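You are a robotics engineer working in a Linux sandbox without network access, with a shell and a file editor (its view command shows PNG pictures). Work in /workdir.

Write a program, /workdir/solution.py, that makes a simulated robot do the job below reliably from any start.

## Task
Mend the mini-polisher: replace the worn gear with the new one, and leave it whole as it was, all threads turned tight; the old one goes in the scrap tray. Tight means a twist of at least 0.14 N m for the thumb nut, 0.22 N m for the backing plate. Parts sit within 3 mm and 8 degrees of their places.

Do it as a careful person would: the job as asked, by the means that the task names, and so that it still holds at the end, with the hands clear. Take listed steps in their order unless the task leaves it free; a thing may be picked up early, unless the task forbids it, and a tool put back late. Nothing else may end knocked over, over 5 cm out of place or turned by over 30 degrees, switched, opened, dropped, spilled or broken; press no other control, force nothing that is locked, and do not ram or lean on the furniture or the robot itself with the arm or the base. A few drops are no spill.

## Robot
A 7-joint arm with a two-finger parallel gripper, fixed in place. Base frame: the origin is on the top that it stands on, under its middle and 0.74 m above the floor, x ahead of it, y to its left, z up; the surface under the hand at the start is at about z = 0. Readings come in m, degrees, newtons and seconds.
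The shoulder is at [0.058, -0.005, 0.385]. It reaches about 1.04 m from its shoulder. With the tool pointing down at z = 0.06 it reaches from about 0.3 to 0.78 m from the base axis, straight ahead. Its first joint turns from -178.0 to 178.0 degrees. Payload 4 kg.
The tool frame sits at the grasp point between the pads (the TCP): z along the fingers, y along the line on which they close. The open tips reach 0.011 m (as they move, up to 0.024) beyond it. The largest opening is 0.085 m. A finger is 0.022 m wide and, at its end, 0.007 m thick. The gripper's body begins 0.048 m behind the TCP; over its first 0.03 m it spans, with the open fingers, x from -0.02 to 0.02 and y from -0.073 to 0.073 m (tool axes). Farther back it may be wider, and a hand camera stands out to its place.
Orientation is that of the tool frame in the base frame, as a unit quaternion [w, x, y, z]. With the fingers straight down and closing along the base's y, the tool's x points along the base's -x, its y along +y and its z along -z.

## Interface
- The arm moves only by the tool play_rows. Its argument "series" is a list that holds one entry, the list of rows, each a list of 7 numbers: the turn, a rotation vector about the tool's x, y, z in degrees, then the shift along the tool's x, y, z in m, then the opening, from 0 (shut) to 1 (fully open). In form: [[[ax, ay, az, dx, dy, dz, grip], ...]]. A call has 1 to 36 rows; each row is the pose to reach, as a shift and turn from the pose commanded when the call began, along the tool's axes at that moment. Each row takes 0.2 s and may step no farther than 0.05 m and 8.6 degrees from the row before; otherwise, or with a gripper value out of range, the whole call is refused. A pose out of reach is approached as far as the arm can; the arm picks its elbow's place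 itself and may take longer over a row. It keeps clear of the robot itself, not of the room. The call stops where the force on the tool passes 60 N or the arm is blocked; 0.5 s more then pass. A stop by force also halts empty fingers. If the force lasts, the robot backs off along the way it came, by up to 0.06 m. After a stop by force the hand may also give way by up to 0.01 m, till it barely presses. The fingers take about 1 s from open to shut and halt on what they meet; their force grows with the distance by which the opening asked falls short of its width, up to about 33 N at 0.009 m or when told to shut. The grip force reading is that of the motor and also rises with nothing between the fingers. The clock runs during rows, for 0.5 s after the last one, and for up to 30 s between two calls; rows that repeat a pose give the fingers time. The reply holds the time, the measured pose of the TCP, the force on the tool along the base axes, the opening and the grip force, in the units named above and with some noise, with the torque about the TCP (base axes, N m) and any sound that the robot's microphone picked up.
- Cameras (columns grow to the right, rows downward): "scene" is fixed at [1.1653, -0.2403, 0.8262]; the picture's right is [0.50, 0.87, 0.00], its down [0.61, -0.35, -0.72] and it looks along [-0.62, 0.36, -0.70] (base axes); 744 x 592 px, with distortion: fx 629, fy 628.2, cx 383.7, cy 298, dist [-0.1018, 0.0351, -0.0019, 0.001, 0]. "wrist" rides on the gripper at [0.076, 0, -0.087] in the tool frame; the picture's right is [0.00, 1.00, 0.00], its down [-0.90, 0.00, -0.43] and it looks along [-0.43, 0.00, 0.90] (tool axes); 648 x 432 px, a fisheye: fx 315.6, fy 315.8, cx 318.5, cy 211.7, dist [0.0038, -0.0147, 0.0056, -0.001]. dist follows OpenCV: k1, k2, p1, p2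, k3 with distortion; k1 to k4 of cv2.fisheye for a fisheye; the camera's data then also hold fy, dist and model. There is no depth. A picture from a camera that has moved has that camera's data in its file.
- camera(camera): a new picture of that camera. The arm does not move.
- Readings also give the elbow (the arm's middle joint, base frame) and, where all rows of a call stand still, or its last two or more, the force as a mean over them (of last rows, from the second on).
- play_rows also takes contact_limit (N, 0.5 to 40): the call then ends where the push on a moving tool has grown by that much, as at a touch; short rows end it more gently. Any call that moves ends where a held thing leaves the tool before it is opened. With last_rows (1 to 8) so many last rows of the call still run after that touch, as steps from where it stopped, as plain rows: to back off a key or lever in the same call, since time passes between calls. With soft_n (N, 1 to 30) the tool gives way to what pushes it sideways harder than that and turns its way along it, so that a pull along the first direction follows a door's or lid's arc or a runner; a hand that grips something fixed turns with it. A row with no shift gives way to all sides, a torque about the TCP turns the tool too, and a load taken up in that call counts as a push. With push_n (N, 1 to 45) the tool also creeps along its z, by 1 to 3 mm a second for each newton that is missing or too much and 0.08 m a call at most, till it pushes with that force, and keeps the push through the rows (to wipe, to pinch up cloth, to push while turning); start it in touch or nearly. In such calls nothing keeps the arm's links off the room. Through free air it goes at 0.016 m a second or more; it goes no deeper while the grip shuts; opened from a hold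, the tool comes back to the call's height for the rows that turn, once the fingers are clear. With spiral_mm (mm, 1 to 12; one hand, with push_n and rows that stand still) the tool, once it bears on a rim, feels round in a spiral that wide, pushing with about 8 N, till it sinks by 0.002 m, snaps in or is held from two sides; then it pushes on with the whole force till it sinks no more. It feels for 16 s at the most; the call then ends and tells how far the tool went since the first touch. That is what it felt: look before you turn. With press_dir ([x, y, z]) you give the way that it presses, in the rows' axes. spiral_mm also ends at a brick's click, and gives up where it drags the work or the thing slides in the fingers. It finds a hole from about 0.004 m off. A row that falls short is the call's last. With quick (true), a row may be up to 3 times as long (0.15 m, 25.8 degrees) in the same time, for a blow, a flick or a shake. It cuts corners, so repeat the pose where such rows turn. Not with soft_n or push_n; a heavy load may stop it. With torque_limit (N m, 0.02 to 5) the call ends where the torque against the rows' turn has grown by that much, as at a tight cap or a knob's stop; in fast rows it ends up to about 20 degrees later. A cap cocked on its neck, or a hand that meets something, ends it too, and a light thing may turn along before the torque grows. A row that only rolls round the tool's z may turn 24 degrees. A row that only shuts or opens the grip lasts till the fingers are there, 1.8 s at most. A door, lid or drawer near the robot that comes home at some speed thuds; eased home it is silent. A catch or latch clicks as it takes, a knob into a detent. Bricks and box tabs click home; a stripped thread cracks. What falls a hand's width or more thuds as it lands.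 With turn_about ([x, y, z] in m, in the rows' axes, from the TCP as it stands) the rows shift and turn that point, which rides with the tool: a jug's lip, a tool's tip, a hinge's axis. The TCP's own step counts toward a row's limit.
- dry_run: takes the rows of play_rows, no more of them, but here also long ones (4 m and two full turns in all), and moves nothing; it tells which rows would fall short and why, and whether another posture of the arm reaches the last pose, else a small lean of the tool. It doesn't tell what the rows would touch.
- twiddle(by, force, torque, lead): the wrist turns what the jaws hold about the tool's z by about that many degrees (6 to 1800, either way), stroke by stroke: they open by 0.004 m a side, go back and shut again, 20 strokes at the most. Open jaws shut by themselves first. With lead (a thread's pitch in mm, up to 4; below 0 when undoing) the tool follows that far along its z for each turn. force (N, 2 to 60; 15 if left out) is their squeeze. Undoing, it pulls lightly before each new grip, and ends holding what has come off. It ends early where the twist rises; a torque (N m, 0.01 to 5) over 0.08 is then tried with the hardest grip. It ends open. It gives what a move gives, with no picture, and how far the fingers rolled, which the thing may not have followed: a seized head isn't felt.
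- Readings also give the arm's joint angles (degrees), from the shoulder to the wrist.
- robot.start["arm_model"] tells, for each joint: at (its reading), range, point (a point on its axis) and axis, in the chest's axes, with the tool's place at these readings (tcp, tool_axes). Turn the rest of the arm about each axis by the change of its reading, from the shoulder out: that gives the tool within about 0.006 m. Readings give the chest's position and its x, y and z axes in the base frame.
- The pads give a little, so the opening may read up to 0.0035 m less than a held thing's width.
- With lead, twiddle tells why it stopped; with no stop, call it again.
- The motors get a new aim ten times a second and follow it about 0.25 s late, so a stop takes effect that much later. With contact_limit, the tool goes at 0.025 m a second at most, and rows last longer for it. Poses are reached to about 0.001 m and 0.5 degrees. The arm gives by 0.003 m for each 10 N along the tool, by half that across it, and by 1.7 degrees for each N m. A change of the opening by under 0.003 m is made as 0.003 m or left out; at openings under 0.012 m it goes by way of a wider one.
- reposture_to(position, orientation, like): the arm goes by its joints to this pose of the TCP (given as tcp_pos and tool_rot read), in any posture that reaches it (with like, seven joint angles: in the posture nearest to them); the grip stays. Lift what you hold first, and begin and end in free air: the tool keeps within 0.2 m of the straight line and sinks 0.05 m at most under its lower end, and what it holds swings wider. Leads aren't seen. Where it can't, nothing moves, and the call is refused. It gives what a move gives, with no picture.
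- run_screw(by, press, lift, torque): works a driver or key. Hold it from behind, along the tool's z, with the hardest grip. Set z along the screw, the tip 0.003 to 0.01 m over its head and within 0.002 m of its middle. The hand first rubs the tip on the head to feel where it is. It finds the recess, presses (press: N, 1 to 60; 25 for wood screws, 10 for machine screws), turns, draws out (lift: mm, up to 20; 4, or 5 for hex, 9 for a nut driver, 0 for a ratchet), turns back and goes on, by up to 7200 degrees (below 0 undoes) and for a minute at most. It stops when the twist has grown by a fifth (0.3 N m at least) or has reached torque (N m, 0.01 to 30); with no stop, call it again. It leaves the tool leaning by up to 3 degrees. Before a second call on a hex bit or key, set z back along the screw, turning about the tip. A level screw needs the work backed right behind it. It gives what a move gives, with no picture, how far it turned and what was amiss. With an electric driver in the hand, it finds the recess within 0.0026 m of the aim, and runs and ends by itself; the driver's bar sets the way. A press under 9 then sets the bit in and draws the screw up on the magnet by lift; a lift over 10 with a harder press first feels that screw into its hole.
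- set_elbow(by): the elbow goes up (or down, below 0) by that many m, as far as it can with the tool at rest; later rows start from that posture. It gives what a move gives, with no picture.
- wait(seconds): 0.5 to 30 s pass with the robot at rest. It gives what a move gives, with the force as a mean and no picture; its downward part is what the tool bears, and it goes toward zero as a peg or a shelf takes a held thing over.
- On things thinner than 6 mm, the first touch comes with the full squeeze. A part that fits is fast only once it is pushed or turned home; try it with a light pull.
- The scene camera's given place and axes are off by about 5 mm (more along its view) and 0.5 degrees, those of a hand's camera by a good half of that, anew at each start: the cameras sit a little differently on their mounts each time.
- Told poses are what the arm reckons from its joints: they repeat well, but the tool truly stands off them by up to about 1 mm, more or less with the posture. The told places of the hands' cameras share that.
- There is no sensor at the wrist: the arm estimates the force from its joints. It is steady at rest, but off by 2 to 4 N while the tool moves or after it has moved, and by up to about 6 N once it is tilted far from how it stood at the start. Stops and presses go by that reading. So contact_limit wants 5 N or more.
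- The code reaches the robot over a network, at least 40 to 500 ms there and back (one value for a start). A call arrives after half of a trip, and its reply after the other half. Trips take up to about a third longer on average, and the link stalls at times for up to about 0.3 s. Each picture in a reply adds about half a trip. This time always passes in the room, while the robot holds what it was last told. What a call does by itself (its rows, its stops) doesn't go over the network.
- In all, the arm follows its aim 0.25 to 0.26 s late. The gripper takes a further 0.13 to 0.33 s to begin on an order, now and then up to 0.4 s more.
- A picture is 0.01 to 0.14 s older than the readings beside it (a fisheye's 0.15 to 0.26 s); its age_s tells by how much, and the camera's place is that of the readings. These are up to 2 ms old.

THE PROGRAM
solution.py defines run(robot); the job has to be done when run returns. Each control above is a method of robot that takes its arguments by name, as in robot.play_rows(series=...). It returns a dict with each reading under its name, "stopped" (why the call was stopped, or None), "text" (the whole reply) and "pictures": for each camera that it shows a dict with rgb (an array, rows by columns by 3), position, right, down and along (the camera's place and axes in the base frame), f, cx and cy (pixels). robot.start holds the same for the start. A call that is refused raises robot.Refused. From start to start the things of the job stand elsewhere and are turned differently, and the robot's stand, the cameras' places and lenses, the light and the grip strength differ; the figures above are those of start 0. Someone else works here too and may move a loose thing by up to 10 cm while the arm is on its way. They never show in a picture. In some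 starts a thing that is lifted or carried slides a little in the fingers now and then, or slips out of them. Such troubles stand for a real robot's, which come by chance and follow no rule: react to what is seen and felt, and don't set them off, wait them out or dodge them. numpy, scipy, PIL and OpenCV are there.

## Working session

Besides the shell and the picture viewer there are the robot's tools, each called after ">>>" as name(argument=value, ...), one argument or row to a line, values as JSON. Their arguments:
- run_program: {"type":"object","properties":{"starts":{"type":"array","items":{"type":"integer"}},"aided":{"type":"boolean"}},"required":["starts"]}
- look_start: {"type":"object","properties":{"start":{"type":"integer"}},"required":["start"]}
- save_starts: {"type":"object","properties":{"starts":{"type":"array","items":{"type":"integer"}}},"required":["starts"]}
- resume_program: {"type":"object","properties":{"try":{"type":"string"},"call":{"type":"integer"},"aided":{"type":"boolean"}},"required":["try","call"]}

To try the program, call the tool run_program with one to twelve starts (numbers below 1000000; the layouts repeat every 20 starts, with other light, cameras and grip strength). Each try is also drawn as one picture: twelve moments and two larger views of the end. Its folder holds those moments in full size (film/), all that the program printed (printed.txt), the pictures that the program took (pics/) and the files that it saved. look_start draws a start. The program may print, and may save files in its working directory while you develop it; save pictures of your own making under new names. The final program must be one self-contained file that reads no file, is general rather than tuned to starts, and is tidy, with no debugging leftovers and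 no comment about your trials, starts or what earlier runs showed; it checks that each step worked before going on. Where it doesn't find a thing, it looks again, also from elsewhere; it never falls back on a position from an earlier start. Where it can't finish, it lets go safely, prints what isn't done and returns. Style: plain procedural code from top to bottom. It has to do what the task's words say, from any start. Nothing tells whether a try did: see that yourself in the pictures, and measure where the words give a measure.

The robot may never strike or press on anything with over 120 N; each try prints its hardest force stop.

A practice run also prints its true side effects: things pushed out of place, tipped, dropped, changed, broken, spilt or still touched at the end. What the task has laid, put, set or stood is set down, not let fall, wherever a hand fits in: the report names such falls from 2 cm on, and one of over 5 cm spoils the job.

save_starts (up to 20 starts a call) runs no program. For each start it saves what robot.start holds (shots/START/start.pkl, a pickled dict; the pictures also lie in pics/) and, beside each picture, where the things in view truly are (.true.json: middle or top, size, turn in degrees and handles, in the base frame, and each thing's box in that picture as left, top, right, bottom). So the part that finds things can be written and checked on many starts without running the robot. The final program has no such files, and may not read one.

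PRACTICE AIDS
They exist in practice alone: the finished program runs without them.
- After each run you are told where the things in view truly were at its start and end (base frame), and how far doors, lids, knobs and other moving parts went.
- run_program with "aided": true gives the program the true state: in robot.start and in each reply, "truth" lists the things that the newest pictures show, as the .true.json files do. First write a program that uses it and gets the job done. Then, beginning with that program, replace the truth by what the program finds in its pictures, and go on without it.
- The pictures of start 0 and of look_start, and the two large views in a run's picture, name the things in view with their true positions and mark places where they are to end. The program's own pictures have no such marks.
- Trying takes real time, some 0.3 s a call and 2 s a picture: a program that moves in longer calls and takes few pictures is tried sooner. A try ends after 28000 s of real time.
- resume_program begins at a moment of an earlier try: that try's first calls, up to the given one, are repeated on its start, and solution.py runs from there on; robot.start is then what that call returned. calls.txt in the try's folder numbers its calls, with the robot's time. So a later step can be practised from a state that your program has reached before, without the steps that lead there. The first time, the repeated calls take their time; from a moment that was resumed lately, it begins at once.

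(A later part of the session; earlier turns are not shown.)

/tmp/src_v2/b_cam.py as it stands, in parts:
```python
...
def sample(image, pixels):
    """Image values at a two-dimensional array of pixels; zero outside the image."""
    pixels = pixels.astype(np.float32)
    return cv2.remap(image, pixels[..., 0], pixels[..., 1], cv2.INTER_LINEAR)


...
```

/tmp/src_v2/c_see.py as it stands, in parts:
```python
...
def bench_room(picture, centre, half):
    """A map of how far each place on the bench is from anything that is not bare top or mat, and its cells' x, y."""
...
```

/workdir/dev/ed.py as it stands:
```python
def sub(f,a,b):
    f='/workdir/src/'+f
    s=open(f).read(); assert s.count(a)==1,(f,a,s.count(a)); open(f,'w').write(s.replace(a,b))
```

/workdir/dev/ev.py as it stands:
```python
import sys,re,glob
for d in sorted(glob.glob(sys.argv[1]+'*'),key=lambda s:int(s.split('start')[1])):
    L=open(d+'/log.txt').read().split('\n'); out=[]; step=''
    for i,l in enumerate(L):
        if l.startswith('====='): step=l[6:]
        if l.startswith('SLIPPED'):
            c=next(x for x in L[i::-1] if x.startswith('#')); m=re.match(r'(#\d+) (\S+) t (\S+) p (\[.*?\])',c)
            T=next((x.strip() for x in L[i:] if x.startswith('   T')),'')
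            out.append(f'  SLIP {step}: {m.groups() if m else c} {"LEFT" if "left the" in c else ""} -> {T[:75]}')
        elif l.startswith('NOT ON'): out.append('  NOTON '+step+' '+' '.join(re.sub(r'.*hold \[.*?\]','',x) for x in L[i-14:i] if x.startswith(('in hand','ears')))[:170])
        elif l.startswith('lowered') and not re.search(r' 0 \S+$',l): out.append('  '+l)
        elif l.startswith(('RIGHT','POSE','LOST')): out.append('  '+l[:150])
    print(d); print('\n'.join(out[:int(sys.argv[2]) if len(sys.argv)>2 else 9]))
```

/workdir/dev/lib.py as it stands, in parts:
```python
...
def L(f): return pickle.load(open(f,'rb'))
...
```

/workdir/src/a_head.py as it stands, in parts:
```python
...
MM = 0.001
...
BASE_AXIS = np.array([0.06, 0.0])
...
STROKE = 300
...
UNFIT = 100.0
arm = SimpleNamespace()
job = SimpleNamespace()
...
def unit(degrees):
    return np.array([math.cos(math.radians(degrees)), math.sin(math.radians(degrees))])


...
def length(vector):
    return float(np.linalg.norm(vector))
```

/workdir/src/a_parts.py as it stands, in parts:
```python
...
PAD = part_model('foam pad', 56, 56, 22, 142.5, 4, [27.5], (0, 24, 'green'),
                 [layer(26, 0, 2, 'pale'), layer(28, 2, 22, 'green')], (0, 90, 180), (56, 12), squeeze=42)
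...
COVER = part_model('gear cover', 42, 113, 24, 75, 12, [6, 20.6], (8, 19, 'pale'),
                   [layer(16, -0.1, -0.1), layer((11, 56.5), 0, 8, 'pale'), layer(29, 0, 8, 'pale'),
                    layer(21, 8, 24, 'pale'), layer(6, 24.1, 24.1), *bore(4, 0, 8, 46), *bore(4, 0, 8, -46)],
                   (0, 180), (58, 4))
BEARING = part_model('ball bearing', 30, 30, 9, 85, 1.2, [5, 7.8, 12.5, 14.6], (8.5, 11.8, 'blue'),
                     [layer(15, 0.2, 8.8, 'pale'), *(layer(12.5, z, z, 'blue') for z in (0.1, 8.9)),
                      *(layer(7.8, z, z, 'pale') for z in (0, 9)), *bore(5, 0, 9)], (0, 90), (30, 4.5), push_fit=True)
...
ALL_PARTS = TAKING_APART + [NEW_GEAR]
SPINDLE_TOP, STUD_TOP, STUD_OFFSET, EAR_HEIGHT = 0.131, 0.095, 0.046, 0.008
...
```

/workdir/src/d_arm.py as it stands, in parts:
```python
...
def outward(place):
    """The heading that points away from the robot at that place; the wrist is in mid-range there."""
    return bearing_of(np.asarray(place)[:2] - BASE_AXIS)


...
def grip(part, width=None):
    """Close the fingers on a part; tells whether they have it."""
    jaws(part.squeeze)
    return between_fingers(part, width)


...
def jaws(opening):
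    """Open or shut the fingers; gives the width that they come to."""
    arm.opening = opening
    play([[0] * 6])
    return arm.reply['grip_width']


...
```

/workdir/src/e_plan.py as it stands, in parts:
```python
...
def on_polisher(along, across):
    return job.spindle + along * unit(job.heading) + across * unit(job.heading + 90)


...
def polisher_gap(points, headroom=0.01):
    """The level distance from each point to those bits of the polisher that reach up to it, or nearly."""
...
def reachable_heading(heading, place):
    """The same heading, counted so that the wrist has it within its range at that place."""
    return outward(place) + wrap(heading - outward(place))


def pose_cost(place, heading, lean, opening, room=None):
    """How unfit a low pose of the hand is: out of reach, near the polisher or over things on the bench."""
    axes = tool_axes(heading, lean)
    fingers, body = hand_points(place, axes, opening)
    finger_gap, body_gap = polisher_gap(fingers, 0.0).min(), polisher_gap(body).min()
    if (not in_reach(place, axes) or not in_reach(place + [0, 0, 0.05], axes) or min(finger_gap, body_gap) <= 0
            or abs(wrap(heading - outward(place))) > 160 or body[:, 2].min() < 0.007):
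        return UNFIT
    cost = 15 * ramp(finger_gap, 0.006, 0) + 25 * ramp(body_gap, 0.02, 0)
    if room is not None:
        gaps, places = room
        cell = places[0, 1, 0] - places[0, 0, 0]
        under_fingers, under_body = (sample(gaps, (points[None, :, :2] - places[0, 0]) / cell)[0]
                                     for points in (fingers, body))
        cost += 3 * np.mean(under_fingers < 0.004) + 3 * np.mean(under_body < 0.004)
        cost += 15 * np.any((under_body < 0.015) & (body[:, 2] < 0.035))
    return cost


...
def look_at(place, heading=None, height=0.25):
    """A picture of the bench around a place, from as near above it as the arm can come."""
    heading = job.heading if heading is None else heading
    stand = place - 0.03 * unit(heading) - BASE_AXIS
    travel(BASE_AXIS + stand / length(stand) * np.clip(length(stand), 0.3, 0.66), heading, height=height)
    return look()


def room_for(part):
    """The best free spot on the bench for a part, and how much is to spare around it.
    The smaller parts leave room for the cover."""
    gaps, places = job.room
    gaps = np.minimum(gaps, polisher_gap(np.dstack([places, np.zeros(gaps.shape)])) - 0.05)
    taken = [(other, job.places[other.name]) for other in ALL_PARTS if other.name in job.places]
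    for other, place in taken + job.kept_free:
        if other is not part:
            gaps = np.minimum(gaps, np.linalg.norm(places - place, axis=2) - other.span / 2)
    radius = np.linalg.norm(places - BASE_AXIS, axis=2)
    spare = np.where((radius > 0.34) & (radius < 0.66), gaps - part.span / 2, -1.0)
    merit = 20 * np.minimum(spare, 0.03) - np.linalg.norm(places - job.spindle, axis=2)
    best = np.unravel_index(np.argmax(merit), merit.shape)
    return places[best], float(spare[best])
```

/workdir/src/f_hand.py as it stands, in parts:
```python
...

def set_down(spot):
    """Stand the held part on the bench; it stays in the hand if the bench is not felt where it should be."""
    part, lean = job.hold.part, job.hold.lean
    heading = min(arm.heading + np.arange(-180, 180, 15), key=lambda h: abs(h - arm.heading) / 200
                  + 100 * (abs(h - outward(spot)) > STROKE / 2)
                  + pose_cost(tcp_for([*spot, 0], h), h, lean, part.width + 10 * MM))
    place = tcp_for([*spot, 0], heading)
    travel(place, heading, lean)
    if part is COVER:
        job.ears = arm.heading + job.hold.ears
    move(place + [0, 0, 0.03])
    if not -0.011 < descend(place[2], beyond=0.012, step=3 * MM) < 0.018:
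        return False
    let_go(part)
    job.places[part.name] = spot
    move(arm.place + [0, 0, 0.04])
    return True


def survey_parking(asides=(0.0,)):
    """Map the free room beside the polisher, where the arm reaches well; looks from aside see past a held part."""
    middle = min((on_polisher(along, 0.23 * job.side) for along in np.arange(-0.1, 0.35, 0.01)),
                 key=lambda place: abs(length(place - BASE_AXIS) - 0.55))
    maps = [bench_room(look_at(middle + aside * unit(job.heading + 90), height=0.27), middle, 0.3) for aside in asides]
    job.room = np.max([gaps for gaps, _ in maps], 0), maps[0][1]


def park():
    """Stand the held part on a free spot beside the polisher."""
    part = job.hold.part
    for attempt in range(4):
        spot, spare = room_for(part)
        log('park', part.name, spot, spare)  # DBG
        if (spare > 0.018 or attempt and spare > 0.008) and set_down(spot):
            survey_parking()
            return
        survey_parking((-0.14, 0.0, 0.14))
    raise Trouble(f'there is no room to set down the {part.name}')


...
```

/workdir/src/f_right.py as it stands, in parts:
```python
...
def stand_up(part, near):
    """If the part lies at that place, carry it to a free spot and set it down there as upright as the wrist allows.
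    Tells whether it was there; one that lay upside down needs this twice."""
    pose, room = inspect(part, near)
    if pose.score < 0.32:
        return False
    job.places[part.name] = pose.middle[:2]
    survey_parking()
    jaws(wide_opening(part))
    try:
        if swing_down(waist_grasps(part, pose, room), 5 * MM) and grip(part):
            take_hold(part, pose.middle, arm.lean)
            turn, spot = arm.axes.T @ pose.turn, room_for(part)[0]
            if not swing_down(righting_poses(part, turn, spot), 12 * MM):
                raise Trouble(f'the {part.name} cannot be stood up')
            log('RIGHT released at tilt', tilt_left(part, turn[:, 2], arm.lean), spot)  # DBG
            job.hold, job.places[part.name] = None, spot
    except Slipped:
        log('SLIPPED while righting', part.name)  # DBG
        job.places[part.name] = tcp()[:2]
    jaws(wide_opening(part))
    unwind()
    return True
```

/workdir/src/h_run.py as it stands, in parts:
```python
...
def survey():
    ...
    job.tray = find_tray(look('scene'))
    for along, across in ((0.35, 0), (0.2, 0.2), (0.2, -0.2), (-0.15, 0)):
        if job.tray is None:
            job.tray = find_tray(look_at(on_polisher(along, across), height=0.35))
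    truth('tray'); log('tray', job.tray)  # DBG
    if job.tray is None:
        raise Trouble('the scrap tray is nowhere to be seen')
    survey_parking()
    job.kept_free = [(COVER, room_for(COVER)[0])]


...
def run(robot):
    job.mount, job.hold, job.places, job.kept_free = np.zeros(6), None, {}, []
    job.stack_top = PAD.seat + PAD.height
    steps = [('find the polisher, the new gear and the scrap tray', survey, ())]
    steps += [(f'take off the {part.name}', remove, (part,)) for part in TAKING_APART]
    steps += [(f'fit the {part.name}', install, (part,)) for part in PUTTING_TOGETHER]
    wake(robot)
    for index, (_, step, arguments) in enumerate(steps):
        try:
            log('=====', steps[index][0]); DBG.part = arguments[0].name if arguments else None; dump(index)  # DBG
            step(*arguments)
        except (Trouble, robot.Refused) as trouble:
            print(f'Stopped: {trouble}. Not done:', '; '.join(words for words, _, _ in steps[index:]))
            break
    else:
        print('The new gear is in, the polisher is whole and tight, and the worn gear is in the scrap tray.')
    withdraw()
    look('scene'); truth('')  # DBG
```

```bash
cd /workdir; python3 - <<'E'
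exec(open('/workdir/dev/ed.py').read())
s=open('src/e_plan.py').read()
i=s.index('def room_for')
s=s[:i]+'''def room_for(part, wanted):
    """The nearest spot on the bench that has the wanted room to spare around a part, or else the roomiest:
    how much it has, its place, and the direction for the cover's ears."""
    gaps, places = job.room
    gaps = np.minimum(gaps, polisher_gap(np.dstack([places, np.zeros(gaps.shape)])) - 0.05)
    for other in ALL_PARTS:
        if other is not part and other.name in job.places:
            gaps = np.minimum(gaps, np.linalg.norm(places - job.places[other.name], axis=2) - other.span / 2)
    radius = np.linalg.norm(places - BASE_AXIS, axis=2)
    spare = [np.where((radius > 0.33) & (radius < 0.67), gaps - part.waist[0] / 2, -1.0)]
    directions = range(0, 180, 15)
    if part is COVER:
        at_ears = [[gaps_at((gaps, places), places + side * STUD_OFFSET * unit(direction)) for side in (-1, 1)]
                   for direction in directions]
        spare = np.minimum(spare, np.min(at_ears, 1) - 0.012)
    merit = 20 * np.minimum(spare, wanted) - np.linalg.norm(places - job.spindle, axis=2)
    index, row, column = np.unravel_index(np.argmax(merit), merit.shape)
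    return float(spare[index][row, column]), places[row, column], directions[index]
'''
open('src/e_plan.py','w').write(s)
sub('e_plan.py','''def pose_cost(''','''def gaps_at(room, points):
    """What a map of the room on the bench holds at a two-dimensional array of points."""
    gaps, places = room
    return sample(gaps.astype(np.float32), (points[..., :2] - places[0, 0]) / (places[0, 1, 0] - places[0, 0, 0]))


def pose_cost(''')
sub('e_plan.py','''        gaps, places = room
        cell = places[0, 1, 0] - places[0, 0, 0]
        under_fingers, under_body = (sample(gaps, (points[None, :, :2] - places[0, 0]) / cell)[0]
                                     for points in (fingers, body))
''','''        under_fingers, under_body = (gaps_at(room, points[None])[0] for points in (fingers, body))
''')
sub('f_hand.py','''def set_down(spot):
    """Stand the held part on the bench; it stays in the hand if the bench is not felt where it should be."""
    part, lean = job.hold.part, job.hold.lean
    heading = min(arm.heading + np.arange(-180, 180, 15), key=lambda h: abs(h - arm.heading) / 200
                  + 100 * (abs(h - outward(spot)) > STROKE / 2)
''','''def set_down(spot, ears):
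    """Stand the held part on the bench; it stays in the hand if the bench is not felt where it should be."""
    part, lean = job.hold.part, job.hold.lean
    headings = ears - job.hold.ears + np.array([0, 180]) if part is COVER else arm.heading + np.arange(0, 360, 15)
    heading = min(reachable_heading(headings, spot), key=lambda h: abs(h - arm.heading) / 200
                  + UNFIT * (abs(h - outward(spot)) > STROKE / 2)
''')
sub('f_hand.py','''    middle = min((on_polisher(along, 0.23 * job.side) for along in np.arange(-0.1, 0.35, 0.01)),
                 key=lambda place: abs(length(place - BASE_AXIS) - 0.55))
    maps = [bench_room(look_at(middle + aside * unit(job.heading + 90), height=0.27), middle, 0.3) for aside in asides]
    job.room = np.max([gaps for gaps, _ in maps], 0), maps[0][1]
''','''    middle = min((on_polisher(along, 0.27 * job.side) for along in np.arange(-0.1, 0.35, 0.01)),
                 key=lambda place: abs(length(place - BASE_AXIS) - 0.52))
    pictures = [look_at(middle + aside * unit(job.heading), job.heading + 90 * job.side, 0.28) for aside in asides]
    maps = [bench_room(picture, middle, 0.3) for picture in pictures]
    job.room = np.max([gaps for gaps, _ in maps], 0), maps[0][1]
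''')
sub('f_hand.py','''        spot, spare = room_for(part)
''','''        spare, spot, ears = room_for(part, 0.03)
''')
sub('f_hand.py','''spare > 0.008) and set_down(spot):''','''spare > 0.008) and set_down(spot, ears):''')
sub('f_hand.py','''survey_parking((-0.14, 0.0, 0.14))''','''survey_parking((-0.15, 0.0, 0.15))''')
sub('f_right.py','room_for(part)[0]','room_for(part, 0.07)[1]')
sub('h_run.py','''    job.kept_free = [(COVER, room_for(COVER)[0])]
''','')
sub('h_run.py','''    job.mount, job.hold, job.places, job.kept_free = np.zeros(6), None, {}, []
    job.stack_top = PAD.seat + PAD.height
''','''    job.mount, job.hold, job.places, job.stack_top = np.zeros(6), None, {}, PAD.seat + PAD.height
''')
sub('d_arm.py','''    """Close the fingers on a part; tells whether they have it."""
    jaws(part.squeeze)
''','''    """Close the fingers on a part; tells whether they have it. Foam of unknown width is squeezed bit by bit."""
    jaws(part.squeeze)
    while width is None and arm.opening > 0.014 and arm.reply['grip_force'] < 2.5:
        jaws(arm.opening - 7 * MM)
''')
E
cat > /tmp/t4.py <<'E'
exec(open('dev/lib.py').read())
for run in sorted(glob.glob('runs/037_start*')):
    vars(job).update(L(f'{run}/state07.pk')['job'])
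    t=time.time(); print(run,room_for(COVER,0.03),room_for(BEARING,0.03),round(time.time()-t,2))
E
python3 /tmp/t4.py; python3 dev/build.py
```

```text
runs/037_start40 (0.030187591075897215, array([ 0.6342, -0.1698]), 15) (0.030187592506408692, array([ 0.4682, -0.0618]), 0) 0.09
runs/037_start41 (0.029787599205970763, array([ 0.5764, -0.0868]), 0) (0.031000003814697266, array([0.3904, 0.0112]), 0) 0.07
runs/037_start42 (0.03018139964342117, array([ 0.5582, -0.0361]), 0) (0.031000003814697266, array([0.3902, 0.0659]), 0) 0.07
runs/037_start43 (0.030130671337246895, array([ 0.5011, -0.0131]), 60) (0.031000003814697266, array([0.4911, 0.0229]), 0) 0.07
runs/037_start45 (0.03110175020992756, array([-0.0081, -0.4865]), 135) (0.031000003814697266, array([ 0.0219, -0.4905]), 0) 0.07
runs/037_start46 (0.030112655833363533, array([-0.052 , -0.4306]), 120) (0.031000003814697266, array([-0.028 , -0.4406]), 0) 0.07
runs/037_start48 (0.030119392186403273, array([0.6172, 0.0208]), 45) (0.031787600964307786, array([0.3852, 0.0588]), 0) 0.07
runs/037_start49 (0.030575196355581282, array([ 0.624 , -0.0758]), 45) (0.031000003814697266, array([ 0.39  , -0.0298]), 0) 0.07
runs/037_start51 (0.030150394052267073, array([ 0.6021, -0.0364]), 0) (0.030187592506408692, array([0.4701, 0.0756]), 0) 0.07
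runs/037_start54 (0.030119392186403273, array([ 0.4344, -0.4149]), 0) (0.03139379307627678, array([ 0.3044, -0.2229]), 0) 0.07
runs/037_start58 (0.030119392186403273, array([0.4917, 0.0356]), 60) (0.031000003814697266, array([0.4897, 0.0716]), 0) 0.07
runs/037_start59 (0.03139379164576531, array([ 0.5446, -0.0794]), 15) (0.03018139734864235, array([0.4006, 0.0146]), 0) 0.07
1527 lines
```

```bash
cd /workdir; grep -h -E "^foot" runs/037*/log.txt | awk '{n=$2" "$3; v=$NF; if(!(n in m)||v<m[n])m[n]=v; if(!(n in M)||v>M[n])M[n]=v; c[n]++} END{for(k in m) print k, m[k], M[k], c[k]}'; grep -h -A1 "screw_home<put_on" runs/037_start41/log.txt | grep -E "twist|\|" | cut -c1-330 | head -8; grep -h -E "heard" runs/037*/log.txt | grep -o "heard: [a-z, ]*" | sort | uniq -c; grep -h -o "J \[[-0-9, ]*\]" runs/037*/log.txt | tr -d 'J[],' | awk '{if($3>M)M=$3; if($3<m)m=$3; if($2>M2)M2=$2; if($2<m2)m2=$2} END{print m,M,m2,M2}'; grep -h -E "^centred" runs/037*/log.txt | cut -c1-60
```

```text
gear cover -0.3597 0.3403 11
new gear -0.4597 0.2403 11
backing plate -0.6597 0.2403 11
grease seal -0.2597 0.5403 11
right thumb -0.6597 0.1403 11
left thumb -0.5597 0.4403 11
ball bearing -0.3597 0.4403 11
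dust collar -0.2597 0.3403 11
foam pad -1.1597 -0.1597 11
    | fingers rolled: 60.0 / strokes: 1
    | fingers rolled: 60.0 / strokes: 1
    | fingers rolled: 60.0 / strokes: 1
#461 screw_home<put_on<install t 903.4 p [0.3901, 0.2864, 0.1216] a -30.1 F [-0.96, 0.22, 0.14] Tz 0.08 w 0.0324 gf 0.1 J [52, 16, -53] the twist at the wrist rose to the torque asked for
    | fingers rolled: 1.0 / strokes: 2 / stopped: the twist at the wrist rose to the torque asked for
#524 screw_home<put_on<install t 1050.8 p [0.3908, 0.193, 0.1212] a 92.8 F [-0.59, -0.77, -1.28] Tz -0.07 w 0.0324 gf 0.1 J [17, -18, 39] the twist at the wrist rose to the torque asked for
    | fingers rolled: 2.0 / strokes: 2 / stopped: the twist at the wrist rose to the torque asked for
#638 screw_home<put_on<install t 1249.7 p [0.3901, 0.24, 0.1537] a -8.1 F [-0.26, -1.97, -0.5] Tz 0.07 w 0.0731 gf 0.1 J [43, 10, -35] the twist at the wrist rose to the torque asked for
      7 heard: thud
-145 149 -93 100
centred [([-0.67, -0.26], 0.76, 0.88)]
centred [([-0.99, -0.34], 0.74, 0.96)]
centred [([-0.28, -0.01], 0.71, 0.98)]
centred [([-1.18, -0.49], 0.78, 0.92)]
centred [([-0.36, -0.12], 0.78, 0.96)]
centred [([-1.33, -0.45], 0.71, 0.9)]
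centred [([-1.45, -1.24], 0.7, 0.92)]
centred [([-1.31, -0.01], 0.74, 0.94)]
centred [([-0.72, 0.1], 0.71, 0.85)]
centred [([-0.71, -0.44], 0.74, 0.92)]
centred [([-1.35, -0.25], 0.8, 0.96)]
```

>>> run_program(
  starts=[40,44,47,50,52,53,55,56,57,60,63,65],
  aided=true,
)

```text
start 40: the program ran to its end; ended at 1355 s after 668 calls; force stops 0; side effects: none; picture: runs/038_start40/film.png
truly, at the start (base frame, m): new gear middle [0.313, 0.261, 0.011], turned 82.0 degrees; gear cover middle [0.49, 0.14, 0.087], turned 0.0 degrees; grease seal middle [0.49, 0.14, 0.103], turned 0.0 degrees; dust collar middle [0.49, 0.14, 0.113], turned 0.0 degrees; foam pad middle [0.49, 0.14, 0.154], turned 0.0 degrees; thumb nut middle [0.49, 0.094, 0.096], turned 0.0 degrees; thumb nut middle [0.49, 0.186, 0.096], turned 0.0 degrees; backing plate middle [0.49, 0.14, 0.13], turned 0.0 degrees; scrap tray top [0.855, 0.21, 0.004], turned 0.0 degrees; leaflet middle [0.586, 0.409, 0.133], turned 2.0 degrees
truly, at the end (base frame, m): gear cover middle [0.49, 0.14, 0.087], turned 0.0 degrees; grease seal middle [0.491, 0.14, 0.103], turned 1.0 degrees; dust collar middle [0.491, 0.14, 0.113], turned 0.0 degrees; foam pad middle [0.489, 0.141, 0.153], turned 0.0 degrees; thumb nut middle [0.49, 0.094, 0.096], turned -105.0 degrees; thumb nut middle [0.49, 0.186, 0.096], turned -88.0 degrees; backing plate middle [0.49, 0.14, 0.13], turned 108.0 degrees; worn gear middle [0.836, 0.209, 0.015], turned 15.0 degrees; scrap tray top [0.855, 0.21, 0.004], turned 0.0 degrees; leaflet middle [0.586, 0.409, 0.133], turned 2.0 degrees
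The new gear is in, the polisher is whole and tight, and the worn gear is in the scrap tray.

start 44: the program ran to its end; ended at 1308 s after 694 calls; force stops 0; side effects: none; picture: runs/038_start44/film.png
truly, at the start (base frame, m): new gear middle [0.389, -0.019, 0.011], turned -38.0 degrees; gear cover middle [0.49, 0.09, 0.087], turned 0.0 degrees; grease seal middle [0.49, 0.09, 0.103], turned 0.0 degrees; dust collar middle [0.49, 0.09, 0.113], turned 0.0 degrees; foam pad middle [0.49, 0.09, 0.154], turned 0.0 degrees; thumb nut middle [0.49, 0.044, 0.096], turned 0.0 degrees; thumb nut middle [0.49, 0.136, 0.096], turned 0.0 degrees; backing plate middle [0.49, 0.09, 0.13], turned 0.0 degrees; scrap tray top [0.855, 0.16, 0.004], turned 0.0 degrees; leaflet middle [0.493, 0.351, 0.133], turned 0.0 degrees
truly, at the end (base frame, m): gear cover middle [0.49, 0.09, 0.087], turned 0.0 degrees; grease seal middle [0.491, 0.09, 0.103], turned 0.0 degrees; dust collar middle [0.49, 0.09, 0.113], turned 90.0 degrees; foam pad middle [0.489, 0.09, 0.153], turned 0.0 degrees; thumb nut middle [0.49, 0.044, 0.096], turned -15.0 degrees; thumb nut middle [0.49, 0.136, 0.096], turned -88.0 degrees; backing plate middle [0.49, 0.09, 0.13], turned 119.0 degrees; worn gear middle [0.837, 0.159, 0.015], turned 11.0 degrees; scrap tray top [0.855, 0.16, 0.004], turned 0.0 degrees; leaflet middle [0.493, 0.351, 0.133], turned 0.0 degrees
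The new gear is in, the polisher is whole and tight, and the worn gear is in the scrap tray.

start 47: the program ran to its end; ended at 1408 s after 780 calls; force stops 0; side effects: none; picture: runs/038_start47/film.png
truly, at the start (base frame, m): new gear middle [0.398, 0.061, 0.011], turned 160.0 degrees; gear cover middle [0.39, 0.19, 0.087], turned 0.0 degrees; grease seal middle [0.39, 0.19, 0.103], turned 0.0 degrees; dust collar middle [0.39, 0.19, 0.113], turned 0.0 degrees; foam pad middle [0.39, 0.19, 0.154], turned 0.0 degrees; thumb nut middle [0.39, 0.144, 0.096], turned 0.0 degrees; thumb nut middle [0.39, 0.236, 0.096], turned 0.0 degrees; backing plate middle [0.39, 0.19, 0.13], turned 0.0 degrees; scrap tray top [0.755, 0.26, 0.004], turned 0.0 degrees; leaflet middle [0.444, 0.437, 0.133], turned 20.0 degrees
truly, at the end (base frame, m): gear cover middle [0.39, 0.191, 0.087], turned 0.0 degrees; grease seal middle [0.391, 0.19, 0.103], turned -6.0 degrees; dust collar middle [0.39, 0.191, 0.113], turned -12.0 degrees; foam pad middle [0.389, 0.19, 0.153], turned 76.0 degrees; thumb nut middle [0.39, 0.144, 0.096], turned -89.0 degrees; thumb nut middle [0.39, 0.236, 0.096], turned -113.0 degrees; backing plate middle [0.39, 0.19, 0.13], turned 36.0 degrees; worn gear middle [0.74, 0.256, 0.015], turned 20.0 degrees; scrap tray top [0.755, 0.26, 0.004], turned 0.0 degrees; leaflet middle [0.444, 0.437, 0.133], turned 20.0 degrees
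The new gear is in, the polisher is whole and tight, and the worn gear is in the scrap tray.

start 50: the program ran to its end; ended at 1215 s after 652 calls; force stops 0; side effects: none; picture: runs/038_start50/film.png
truly, at the start (base frame, m): new gear middle [0.222, 0.203, 0.011], turned -88.0 degrees; gear cover middle [0.44, 0.19, 0.087], turned 0.0 degrees; grease seal middle [0.44, 0.19, 0.103], turned 0.0 degrees; dust collar middle [0.44, 0.19, 0.113], turned 0.0 degrees; foam pad middle [0.44, 0.19, 0.154], turned 0.0 degrees; thumb nut middle [0.44, 0.144, 0.096], turned 0.0 degrees; thumb nut middle [0.44, 0.236, 0.096], turned 0.0 degrees; backing plate middle [0.44, 0.19, 0.13], turned 0.0 degrees; scrap tray top [0.805, 0.26, 0.004], turned 0.0 degrees
truly, at the end (base frame, m): gear cover middle [0.44, 0.19, 0.087], turned 0.0 degrees; grease seal middle [0.44, 0.19, 0.103], turned 75.0 degrees; dust collar middle [0.44, 0.19, 0.113], turned 0.0 degrees; foam pad middle [0.44, 0.189, 0.153], turned -14.0 degrees; thumb nut middle [0.44, 0.144, 0.096], turned -131.0 degrees; thumb nut middle [0.44, 0.236, 0.096], turned -104.0 degrees; backing plate middle [0.44, 0.19, 0.13], turned 142.0 degrees; worn gear middle [0.787, 0.257, 0.015], turned 19.0 degrees; scrap tray top [0.805, 0.26, 0.004], turned 0.0 degrees; leaflet middle [0.371, 0.473, 0.133], turned 17.0 degrees
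The new gear is in, the polisher is whole and tight, and the worn gear is in the scrap tray.

start 52: the program ran to its end; ended at 1402 s after 658 calls; force stops 0; side effects: none; picture: runs/038_start52/film.png
truly, at the start (base frame, m): new gear middle [0.166, 0.214, 0.011], turned -168.0 degrees; gear cover middle [0.39, 0.29, 0.087], turned 0.0 degrees; grease seal middle [0.39, 0.29, 0.103], turned 0.0 degrees; dust collar middle [0.39, 0.29, 0.113], turned 0.0 degrees; foam pad middle [0.39, 0.29, 0.154], turned 0.0 degrees; thumb nut middle [0.39, 0.244, 0.096], turned 0.0 degrees; thumb nut middle [0.39, 0.336, 0.096], turned 0.0 degrees; backing plate middle [0.39, 0.29, 0.13], turned 0.0 degrees; scrap tray top [0.755, 0.36, 0.004], turned 0.0 degrees
truly, at the end (base frame, m): gear cover middle [0.39, 0.29, 0.087], turned 0.0 degrees; grease seal middle [0.39, 0.29, 0.103], turned 90.0 degrees; dust collar middle [0.39, 0.29, 0.113], turned 0.0 degrees; foam pad middle [0.389, 0.29, 0.153], turned 0.0 degrees; thumb nut middle [0.39, 0.244, 0.096], turned -115.0 degrees; thumb nut middle [0.39, 0.336, 0.096], turned -107.0 degrees; backing plate middle [0.39, 0.29, 0.13], turned 132.0 degrees; worn gear middle [0.738, 0.356, 0.015], turned 28.0 degrees; scrap tray top [0.755, 0.36, 0.004], turned 0.0 degrees; leaflet middle [0.395, 0.584, 0.133], turned 10.0 degrees
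The new gear is in, the polisher is whole and tight, and the worn gear is in the scrap tray.

start 53: the program ran to its end; ended at 1717 s after 974 calls; force stops 0; side effects: none; picture: runs/038_start53/film.png
truly, at the start (base frame, m): new gear middle [0.271, 0.323, 0.011], turned -87.0 degrees; gear cover middle [0.39, 0.29, 0.087], turned 0.0 degrees; grease seal middle [0.39, 0.29, 0.103], turned 0.0 degrees; dust collar middle [0.39, 0.29, 0.113], turned 0.0 degrees; foam pad middle [0.39, 0.29, 0.154], turned 0.0 degrees; thumb nut middle [0.39, 0.244, 0.096], turned 0.0 degrees; thumb nut middle [0.39, 0.336, 0.096], turned 0.0 degrees; backing plate middle [0.39, 0.29, 0.13], turned 0.0 degrees; scrap tray top [0.755, 0.36, 0.004], turned 0.0 degrees
truly, at the end (base frame, m): gear cover middle [0.39, 0.29, 0.087], turned 0.0 degrees; grease seal middle [0.389, 0.29, 0.103], turned -167.0 degrees; dust collar middle [0.39, 0.29, 0.113], turned 0.0 degrees; foam pad middle [0.389, 0.289, 0.153], turned -90.0 degrees; thumb nut middle [0.39, 0.244, 0.096], turned -34.0 degrees; thumb nut middle [0.39, 0.336, 0.096], turned -72.0 degrees; backing plate middle [0.39, 0.29, 0.13], turned 153.0 degrees; worn gear middle [0.739, 0.355, 0.015], turned 27.0 degrees; scrap tray top [0.755, 0.36, 0.004], turned 0.0 degrees; leaflet middle [0.278, 0.575, 0.133], turned -3.0 degrees
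The new gear is in, the polisher is whole and tight, and the worn gear is in the scrap tray.

start 55: the program ran to its end; ended at 1335 s after 671 calls; force stops 0; side effects: none; picture: runs/038_start55/film.png
truly, at the start (base frame, m): new gear middle [0.228, 0.338, 0.011], turned -126.0 degrees; gear cover middle [0.49, 0.29, 0.087], turned 0.0 degrees; grease seal middle [0.49, 0.29, 0.103], turned 0.0 degrees; dust collar middle [0.49, 0.29, 0.113], turned 0.0 degrees; foam pad middle [0.49, 0.29, 0.154], turned 0.0 degrees; thumb nut middle [0.49, 0.244, 0.096], turned 0.0 degrees; thumb nut middle [0.49, 0.336, 0.096], turned 0.0 degrees; backing plate middle [0.49, 0.29, 0.13], turned 0.0 degrees; scrap tray top [0.855, 0.36, 0.004], turned 0.0 degrees
truly, at the end (base frame, m): gear cover middle [0.49, 0.291, 0.087], turned 0.0 degrees; grease seal middle [0.49, 0.291, 0.103], turned 0.0 degrees; dust collar middle [0.49, 0.29, 0.113], turned -75.0 degrees; foam pad middle [0.49, 0.291, 0.153], turned -14.0 degrees; thumb nut middle [0.49, 0.244, 0.096], turned -121.0 degrees; thumb nut middle [0.49, 0.336, 0.096], turned -107.0 degrees; backing plate middle [0.49, 0.29, 0.13], turned 136.0 degrees; worn gear middle [0.832, 0.352, 0.015], turned 23.0 degrees; scrap tray top [0.855, 0.36, 0.004], turned 0.0 degrees; leaflet middle [0.514, 0.524, 0.133], turned -17.0 degrees
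The new gear is in, the polisher is whole and tight, and the worn gear is in the scrap tray.

start 56: the program ran to its end; ended at 1703 s after 901 calls; force stops 0; side effects: none; picture: runs/038_start56/film.png
truly, at the start (base frame, m): new gear middle [0.197, 0.201, 0.011], turned -85.0 degrees; gear cover middle [0.44, 0.09, 0.087], turned 0.0 degrees; dust collar middle [0.44, 0.09, 0.113], turned 0.0 degrees; foam pad middle [0.44, 0.09, 0.154], turned 0.0 degrees; thumb nut middle [0.44, 0.044, 0.096], turned 0.0 degrees; thumb nut middle [0.44, 0.136, 0.096], turned 0.0 degrees; backing plate middle [0.44, 0.09, 0.13], turned 0.0 degrees; scrap tray top [0.805, 0.16, 0.004], turned 0.0 degrees; leaflet middle [0.46, 0.339, 0.133], turned 7.0 degrees
truly, at the end (base frame, m): gear cover middle [0.44, 0.091, 0.087], turned 0.0 degrees; dust collar middle [0.44, 0.09, 0.113], turned -47.0 degrees; foam pad middle [0.44, 0.09, 0.153], turned 1.0 degrees; thumb nut middle [0.44, 0.044, 0.096], turned -75.0 degrees; thumb nut middle [0.44, 0.136, 0.096], turned -15.0 degrees; backing plate middle [0.44, 0.09, 0.13], turned 133.0 degrees; worn gear middle [0.789, 0.157, 0.015], turned 12.0 degrees; scrap tray top [0.805, 0.16, 0.004], turned 0.0 degrees; leaflet middle [0.46, 0.339, 0.133], turned 7.0 degrees
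The new gear is in, the polisher is whole and tight, and the worn gear is in the scrap tray.

start 57: the program ran to its end; ended at 1261 s after 668 calls; force stops 0; side effects: none; picture: runs/038_start57/film.png
truly, at the start (base frame, m): new gear middle [0.267, -0.28, 0.011], turned -60.0 degrees; gear cover middle [0.41, -0.212, 0.087], turned -45.0 degrees; grease seal middle [0.41, -0.212, 0.103], turned -45.0 degrees; dust collar middle [0.41, -0.212, 0.113], turned -45.0 degrees; foam pad middle [0.41, -0.212, 0.154], turned -45.0 degrees; thumb nut middle [0.378, -0.245, 0.096], turned -45.0 degrees; thumb nut middle [0.443, -0.18, 0.096], turned -45.0 degrees; backing plate middle [0.41, -0.212, 0.13], turned -45.0 degrees; scrap tray top [0.718, -0.421, 0.004], turned -45.0 degrees
truly, at the end (base frame, m): gear cover middle [0.41, -0.212, 0.087], turned -45.0 degrees; grease seal middle [0.41, -0.213, 0.103], turned 45.0 degrees; dust collar middle [0.411, -0.212, 0.113], turned -90.0 degrees; foam pad middle [0.409, -0.212, 0.153], turned -58.0 degrees; thumb nut middle [0.378, -0.245, 0.096], turned 168.0 degrees; thumb nut middle [0.443, -0.18, 0.096], turned -170.0 degrees; backing plate middle [0.41, -0.212, 0.13], turned 78.0 degrees; worn gear middle [0.705, -0.412, 0.015], turned -33.0 degrees; scrap tray top [0.718, -0.421, 0.004], turned -45.0 degrees; leaflet middle [0.636, 0.023, 0.133], turned -47.0 degrees
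The new gear is in, the polisher is whole and tight, and the worn gear is in the scrap tray.

start 60: the program ran to its end; ended at 1248 s after 681 calls; force stops 0; side effects: none; picture: runs/038_start60/film.png
truly, at the start (base frame, m): new gear middle [0.314, 0.261, 0.011], turned 82.0 degrees; gear cover middle [0.49, 0.14, 0.087], turned 0.0 degrees; grease seal middle [0.49, 0.14, 0.103], turned 0.0 degrees; dust collar middle [0.49, 0.14, 0.113], turned 0.0 degrees; foam pad middle [0.49, 0.14, 0.154], turned 0.0 degrees; thumb nut middle [0.49, 0.094, 0.096], turned 0.0 degrees; thumb nut middle [0.49, 0.186, 0.096], turned 0.0 degrees; backing plate middle [0.49, 0.14, 0.13], turned 0.0 degrees; scrap tray top [0.855, 0.21, 0.004], turned 0.0 degrees; leaflet middle [0.586, 0.409, 0.133], turned 2.0 degrees
truly, at the end (base frame, m): gear cover middle [0.49, 0.14, 0.087], turned 0.0 degrees; grease seal middle [0.491, 0.14, 0.103], turned -17.0 degrees; dust collar middle [0.49, 0.14, 0.113], turned 0.0 degrees; foam pad middle [0.49, 0.14, 0.153], turned 0.0 degrees; thumb nut middle [0.49, 0.094, 0.096], turned -142.0 degrees; thumb nut middle [0.49, 0.186, 0.096], turned -80.0 degrees; backing plate middle [0.49, 0.14, 0.13], turned 110.0 degrees; worn gear middle [0.835, 0.207, 0.015], turned 14.0 degrees; scrap tray top [0.855, 0.21, 0.004], turned 0.0 degrees; leaflet middle [0.586, 0.409, 0.133], turned 2.0 degrees
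The new gear is in, the polisher is whole and tight, and the worn gear is in the scrap tray.

start 63: the program ran to its end; ended at 1460 s after 789 calls; force stops 0; side effects: none; picture: runs/038_start63/film.png
truly, at the start (base frame, m): new gear middle [0.309, -0.028, 0.011], turned -80.0 degrees; gear cover middle [0.49, 0.19, 0.087], turned 0.0 degrees; grease seal middle [0.49, 0.19, 0.103], turned 0.0 degrees; dust collar middle [0.49, 0.19, 0.113], turned 0.0 degrees; foam pad middle [0.49, 0.19, 0.154], turned 0.0 degrees; thumb nut middle [0.49, 0.144, 0.096], turned 0.0 degrees; thumb nut middle [0.49, 0.236, 0.096], turned 0.0 degrees; backing plate middle [0.49, 0.19, 0.13], turned 0.0 degrees; scrap tray top [0.855, 0.26, 0.004], turned 0.0 degrees; leaflet middle [0.487, 0.485, 0.133], turned 3.0 degrees
truly, at the end (base frame, m): gear cover middle [0.491, 0.19, 0.087], turned -180.0 degrees; grease seal middle [0.491, 0.19, 0.103], turned 0.0 degrees; dust collar middle [0.49, 0.191, 0.113], turned -9.0 degrees; foam pad middle [0.491, 0.19, 0.153], turned 140.0 degrees; thumb nut middle [0.49, 0.144, 0.096], turned -90.0 degrees; thumb nut middle [0.49, 0.236, 0.096], turned -135.0 degrees; backing plate middle [0.49, 0.19, 0.13], turned 115.0 degrees; worn gear middle [0.833, 0.256, 0.015], turned 18.0 degrees; scrap tray top [0.855, 0.26, 0.004], turned 0.0 degrees; leaflet middle [0.487, 0.485, 0.133], turned 3.0 degrees
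The new gear is in, the polisher is whole and tight, and the worn gear is in the scrap tray.

start 65: the program ran to its end; ended at 1196 s after 681 calls; force stops 0; side effects: none; picture: runs/038_start65/film.png
truly, at the start (base frame, m): new gear middle [0.076, -0.263, 0.011], turned -5.0 degrees; gear cover middle [0.19, -0.49, 0.087], turned -90.0 degrees; grease seal middle [0.19, -0.49, 0.103], turned -90.0 degrees; dust collar middle [0.19, -0.49, 0.113], turned -90.0 degrees; foam pad middle [0.19, -0.49, 0.154], turned -90.0 degrees; thumb nut middle [0.144, -0.49, 0.096], turned -90.0 degrees; thumb nut middle [0.236, -0.49, 0.096], turned -90.0 degrees; backing plate middle [0.19, -0.49, 0.13], turned -90.0 degrees; scrap tray top [0.26, -0.855, 0.004], turned -90.0 degrees; leaflet middle [0.454, -0.415, 0.133], turned -96.0 degrees
truly, at the end (base frame, m): gear cover middle [0.19, -0.49, 0.087], turned -90.0 degrees; grease seal middle [0.19, -0.491, 0.103], turned -90.0 degrees; dust collar middle [0.19, -0.491, 0.113], turned -16.0 degrees; foam pad middle [0.19, -0.489, 0.153], turned 71.0 degrees; thumb nut middle [0.144, -0.49, 0.096], turned 117.0 degrees; thumb nut middle [0.236, -0.49, 0.096], turned -64.0 degrees; backing plate middle [0.19, -0.49, 0.13], turned 30.0 degrees; worn gear middle [0.258, -0.835, 0.015], turned -76.0 degrees; scrap tray top [0.26, -0.855, 0.004], turned -90.0 degrees; leaflet middle [0.454, -0.415, 0.133], turned -96.0 degrees
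The new gear is in, the polisher is whole and tight, and the worn gear is in the scrap tray.
```

```bash
cd /workdir && ls && wc -l src/*.py && python3 dev/ev.py runs/038 14 | head -200
```

```text
dev
pics
runs
shots
solution.py
src
start0
truth_list.txt
   47 src/a_head.py
   61 src/a_parts.py
  111 src/b_cam.py
  151 src/c_see.py
  108 src/c_slie.py
  199 src/d_arm.py
   32 src/dbg.py
  116 src/e_plan.py
  245 src/f_hand.py
  118 src/f_right.py
  253 src/g_work.py
   86 src/h_run.py
 1527 total
runs/038_start40

runs/038_start44
  NOTON fit the left thumb nut  [([-0.4, -0.05], 0.97, 0.99)]  [([1.24, 0.21], 0.95, 0.99)]
runs/038_start47
  SLIP fit the new gear: ('#290', 'move<travel<bring_over', '570.8', '[0.3978, 0.0617, 0.1828]') LEFT -> T new gear [0.398, 0.064, 0.011] yaw 175.0 tilt 0 [0.0, 0.022]
  NOTON fit the gear cover  [([-0.63, 0.12], 0.87, 0.79)] ears -135.124 -134.9718  [([0.3, -0.06], 0.71, 0.74)] ears -95.3108 -89.9999
  SLIP fit the backing plate: ('#645', 'move<travel<bring_over', '1178.2', '[0.3904, 0.1183, 0.1792]') LEFT -> T backing plate [0.36, -0.133, 0.012] yaw -57.0 tilt 180 [0.0, 0.023]
  POSE backing plate [ 0.3612 -0.1324  0.0115] tilt 180 dir 0 lift 0.0 score 0.8539
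  RIGHT pose [0.367, -0.122, 0.022, -120.0, 62.0] cost [np.float64(20.1)]
  RIGHT pose [0.585, -0.039, 0.03, -122.977, -48.0] cost [np.float64(19.1)]
  RIGHT released at tilt 70.0 [ 0.5929 -0.0277]
runs/038_start50

runs/038_start52

runs/038_start53
  SLIP take off the left thumb nut: ('#211', 'move<travel<set_down', '447.0', '[0.3981, 0.3305, 0.1842]') LEFT -> T thumb nut [0.525, 0.062, 0.013] yaw -158.0 tilt 0 [0.0, 0.026]
  POSE left thumb nut [0.4583 0.4028 0.0142] tilt 176 dir 180 lift 0.0005 score 0.7626
  RIGHT pose [0.458, 0.407, 0.029, 90.0, -15.0] cost [np.float64(39.6)]
  RIGHT pose [0.636, 0.078, 0.023, 68.728, 60.0] cost [np.float64(40.2)]
  RIGHT released at tilt 104.9626 [0.6404 0.0891]
  POSE left thumb nut [0.6388 0.0827 0.0108] tilt 83 dir 68 lift 0.0 score 0.5844
  RIGHT pose [0.644, 0.097, 0.028, 68.059, -30.0] cost [np.float64(1.9)]
  RIGHT pose [0.591, 0.004, 0.031, -106.186, 52.0] cost [np.float64(2.3)]
  RIGHT released at tilt 1.0685 [ 0.5864 -0.0109]
  SLIP fit the gear cover: ('#504', 'move<travel<bring_over', '905.6', '[0.6204, 0.0945, 0.18]') LEFT -> T gear cover [0.62, 0.094, 0.012] yaw -46.0 tilt 0 [0.0, 0.024]
  NOTON fit the gear cover  [([-0.48, 0.13], 0.88, 0.79)] ears -135.5738 -135.4393  [([1.06, -0.22], 0.74, 0.65)] ears -89.7332 -89.9192
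  NOTON fit the gear cover  [([0.32, 0.12], 0.87, 0.82)] ears -153.1946 -153.4009  [([1.07, -0.57], 0.74, 0.75)] ears -94.5237 -89.8379
  POSE right thumb nut [0.6226 0.0579 0.0109] tilt 88 dir 143 lift 0.0 score 0.6183
  RIGHT pose [0.614, 0.065, 0.028, 143.406, -15.0] cost [np.float64(4.1)]
runs/038_start55

runs/038_start56
  SLIP take off the dust collar: ('#89', 'move<travel<set_down', '173.4', '[0.5988, -0.0781, 0.17]') LEFT -> T dust collar [0.566, -0.066, 0.006] yaw -47.0 tilt 0 [0.0, 0.012]
  SLIP fit the left thumb nut: ('#407', 'move<travel<bring_over', '789.5', '[0.4111, -0.1693, 0.1843]') LEFT -> T thumb nut [0.491, -0.145, 0.013] yaw -157.0 tilt 0 [0.0, 0.026]
  POSE left thumb nut [ 0.3263 -0.1349  0.0106] tilt 79 dir -109 lift 0.0 score 0.5763
  RIGHT pose [0.323, -0.145, 0.028, -109.264, -15.0] cost [np.float64(2.4)]
  RIGHT pose [0.687, -0.128, 0.03, 64.593, 56.0] cost [np.float64(4.1)]
  RIGHT released at tilt 8.3605 [ 0.6925 -0.1162]
  SLIP fit the left thumb nut: ('#478', 'move<travel<bring_over', '904.1', '[0.6921, -0.1173, 0.1852]') LEFT -> T thumb nut [0.491, -0.145, 0.013] yaw -157.0 tilt 0 [0.0, 0.026]
  POSE left thumb nut [ 0.6961 -0.1461  0.0107] tilt 83 dir -32 lift 0.0 score 0.6331
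  RIGHT pose [0.702, -0.15, 0.028, -32.087, 0.0] cost [np.float64(5.7)]
  RIGHT pose [0.422, -0.219, 0.03, -181.899, 60.0] cost [np.float64(8.1)]
  SLIP fit the left thumb nut: ('#524', 'move<<genexpr><swing_down', '967.9', '[0.7022, -0.1501, 0.2407]') LEFT -> T thumb nut [0.491, -0.145, 0.013] yaw -157.0 tilt 0 [0.0, 0.026]
  POSE left thumb nut [ 0.6902 -0.2349  0.011 ] tilt 90 dir 3 lift 0.0 score 0.6334
  RIGHT pose [0.697, -0.235, 0.027, 3.063, 0.0] cost [np.float64(7.7)]
  RIGHT pose [0.688, -0.128, 0.03, 64.418, 56.0] cost [np.float64(10.9)]
runs/038_start57
  SLIP take off the foam pad: ('#42', 'jaws<grip<take_off', '61.2', '[0.41, -0.2126, 0.1682]')  -> T worn gear [0.705, -0.412, 0.015] yaw -33.0 tilt 0 [0.004, 0.026]
runs/038_start60
  SLIP take off the ball bearing: ('#255', 'move<travel<set_down', '497.9', '[0.4787, -0.0343, 0.1695]') LEFT -> T ball bearing [0.476, 0.029, 0.005] yaw 98.0 tilt 0 [0.0, 0.009]
runs/038_start63
  SLIP take off the foam pad: ('#53', 'move<travel<set_down', '80.2', '[0.4899, 0.0086, 0.1839]') LEFT -> T foam pad [0.487, 0.05, 0.011] yaw -8.0 tilt 0 [0.0, 0.022]
  SLIP take off the gear cover: ('#252', 'move<travel<set_down', '511.5', '[0.5233, -0.0265, 0.1787]') LEFT -> T gear cover [0.521, 0.065, 0.012] yaw 102.0 tilt 0 [0.0, 0.024]
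  NOTON fit the gear cover  [([-0.28, 0.13], 0.79, 0.79)] ears -3.3476 -3.3223  [([-0.57, 0.74], 0.68, 0.57)] ears 86.8417 90.0
  lowered dust collar 1 23.6
  lowered dust collar 2 23.0
  lowered dust collar 3 10.8
  lowered dust collar 4 0.4
runs/038_start65
  SLIP fit the foam pad: ('#647', 'move<travel<bring_over', '1158.9', '[0.1637, -0.4897, 0.1827]') LEFT -> T foam pad [0.085, -0.49, 0.011] yaw 11.0 tilt 0 [0.0, 0.022]
```

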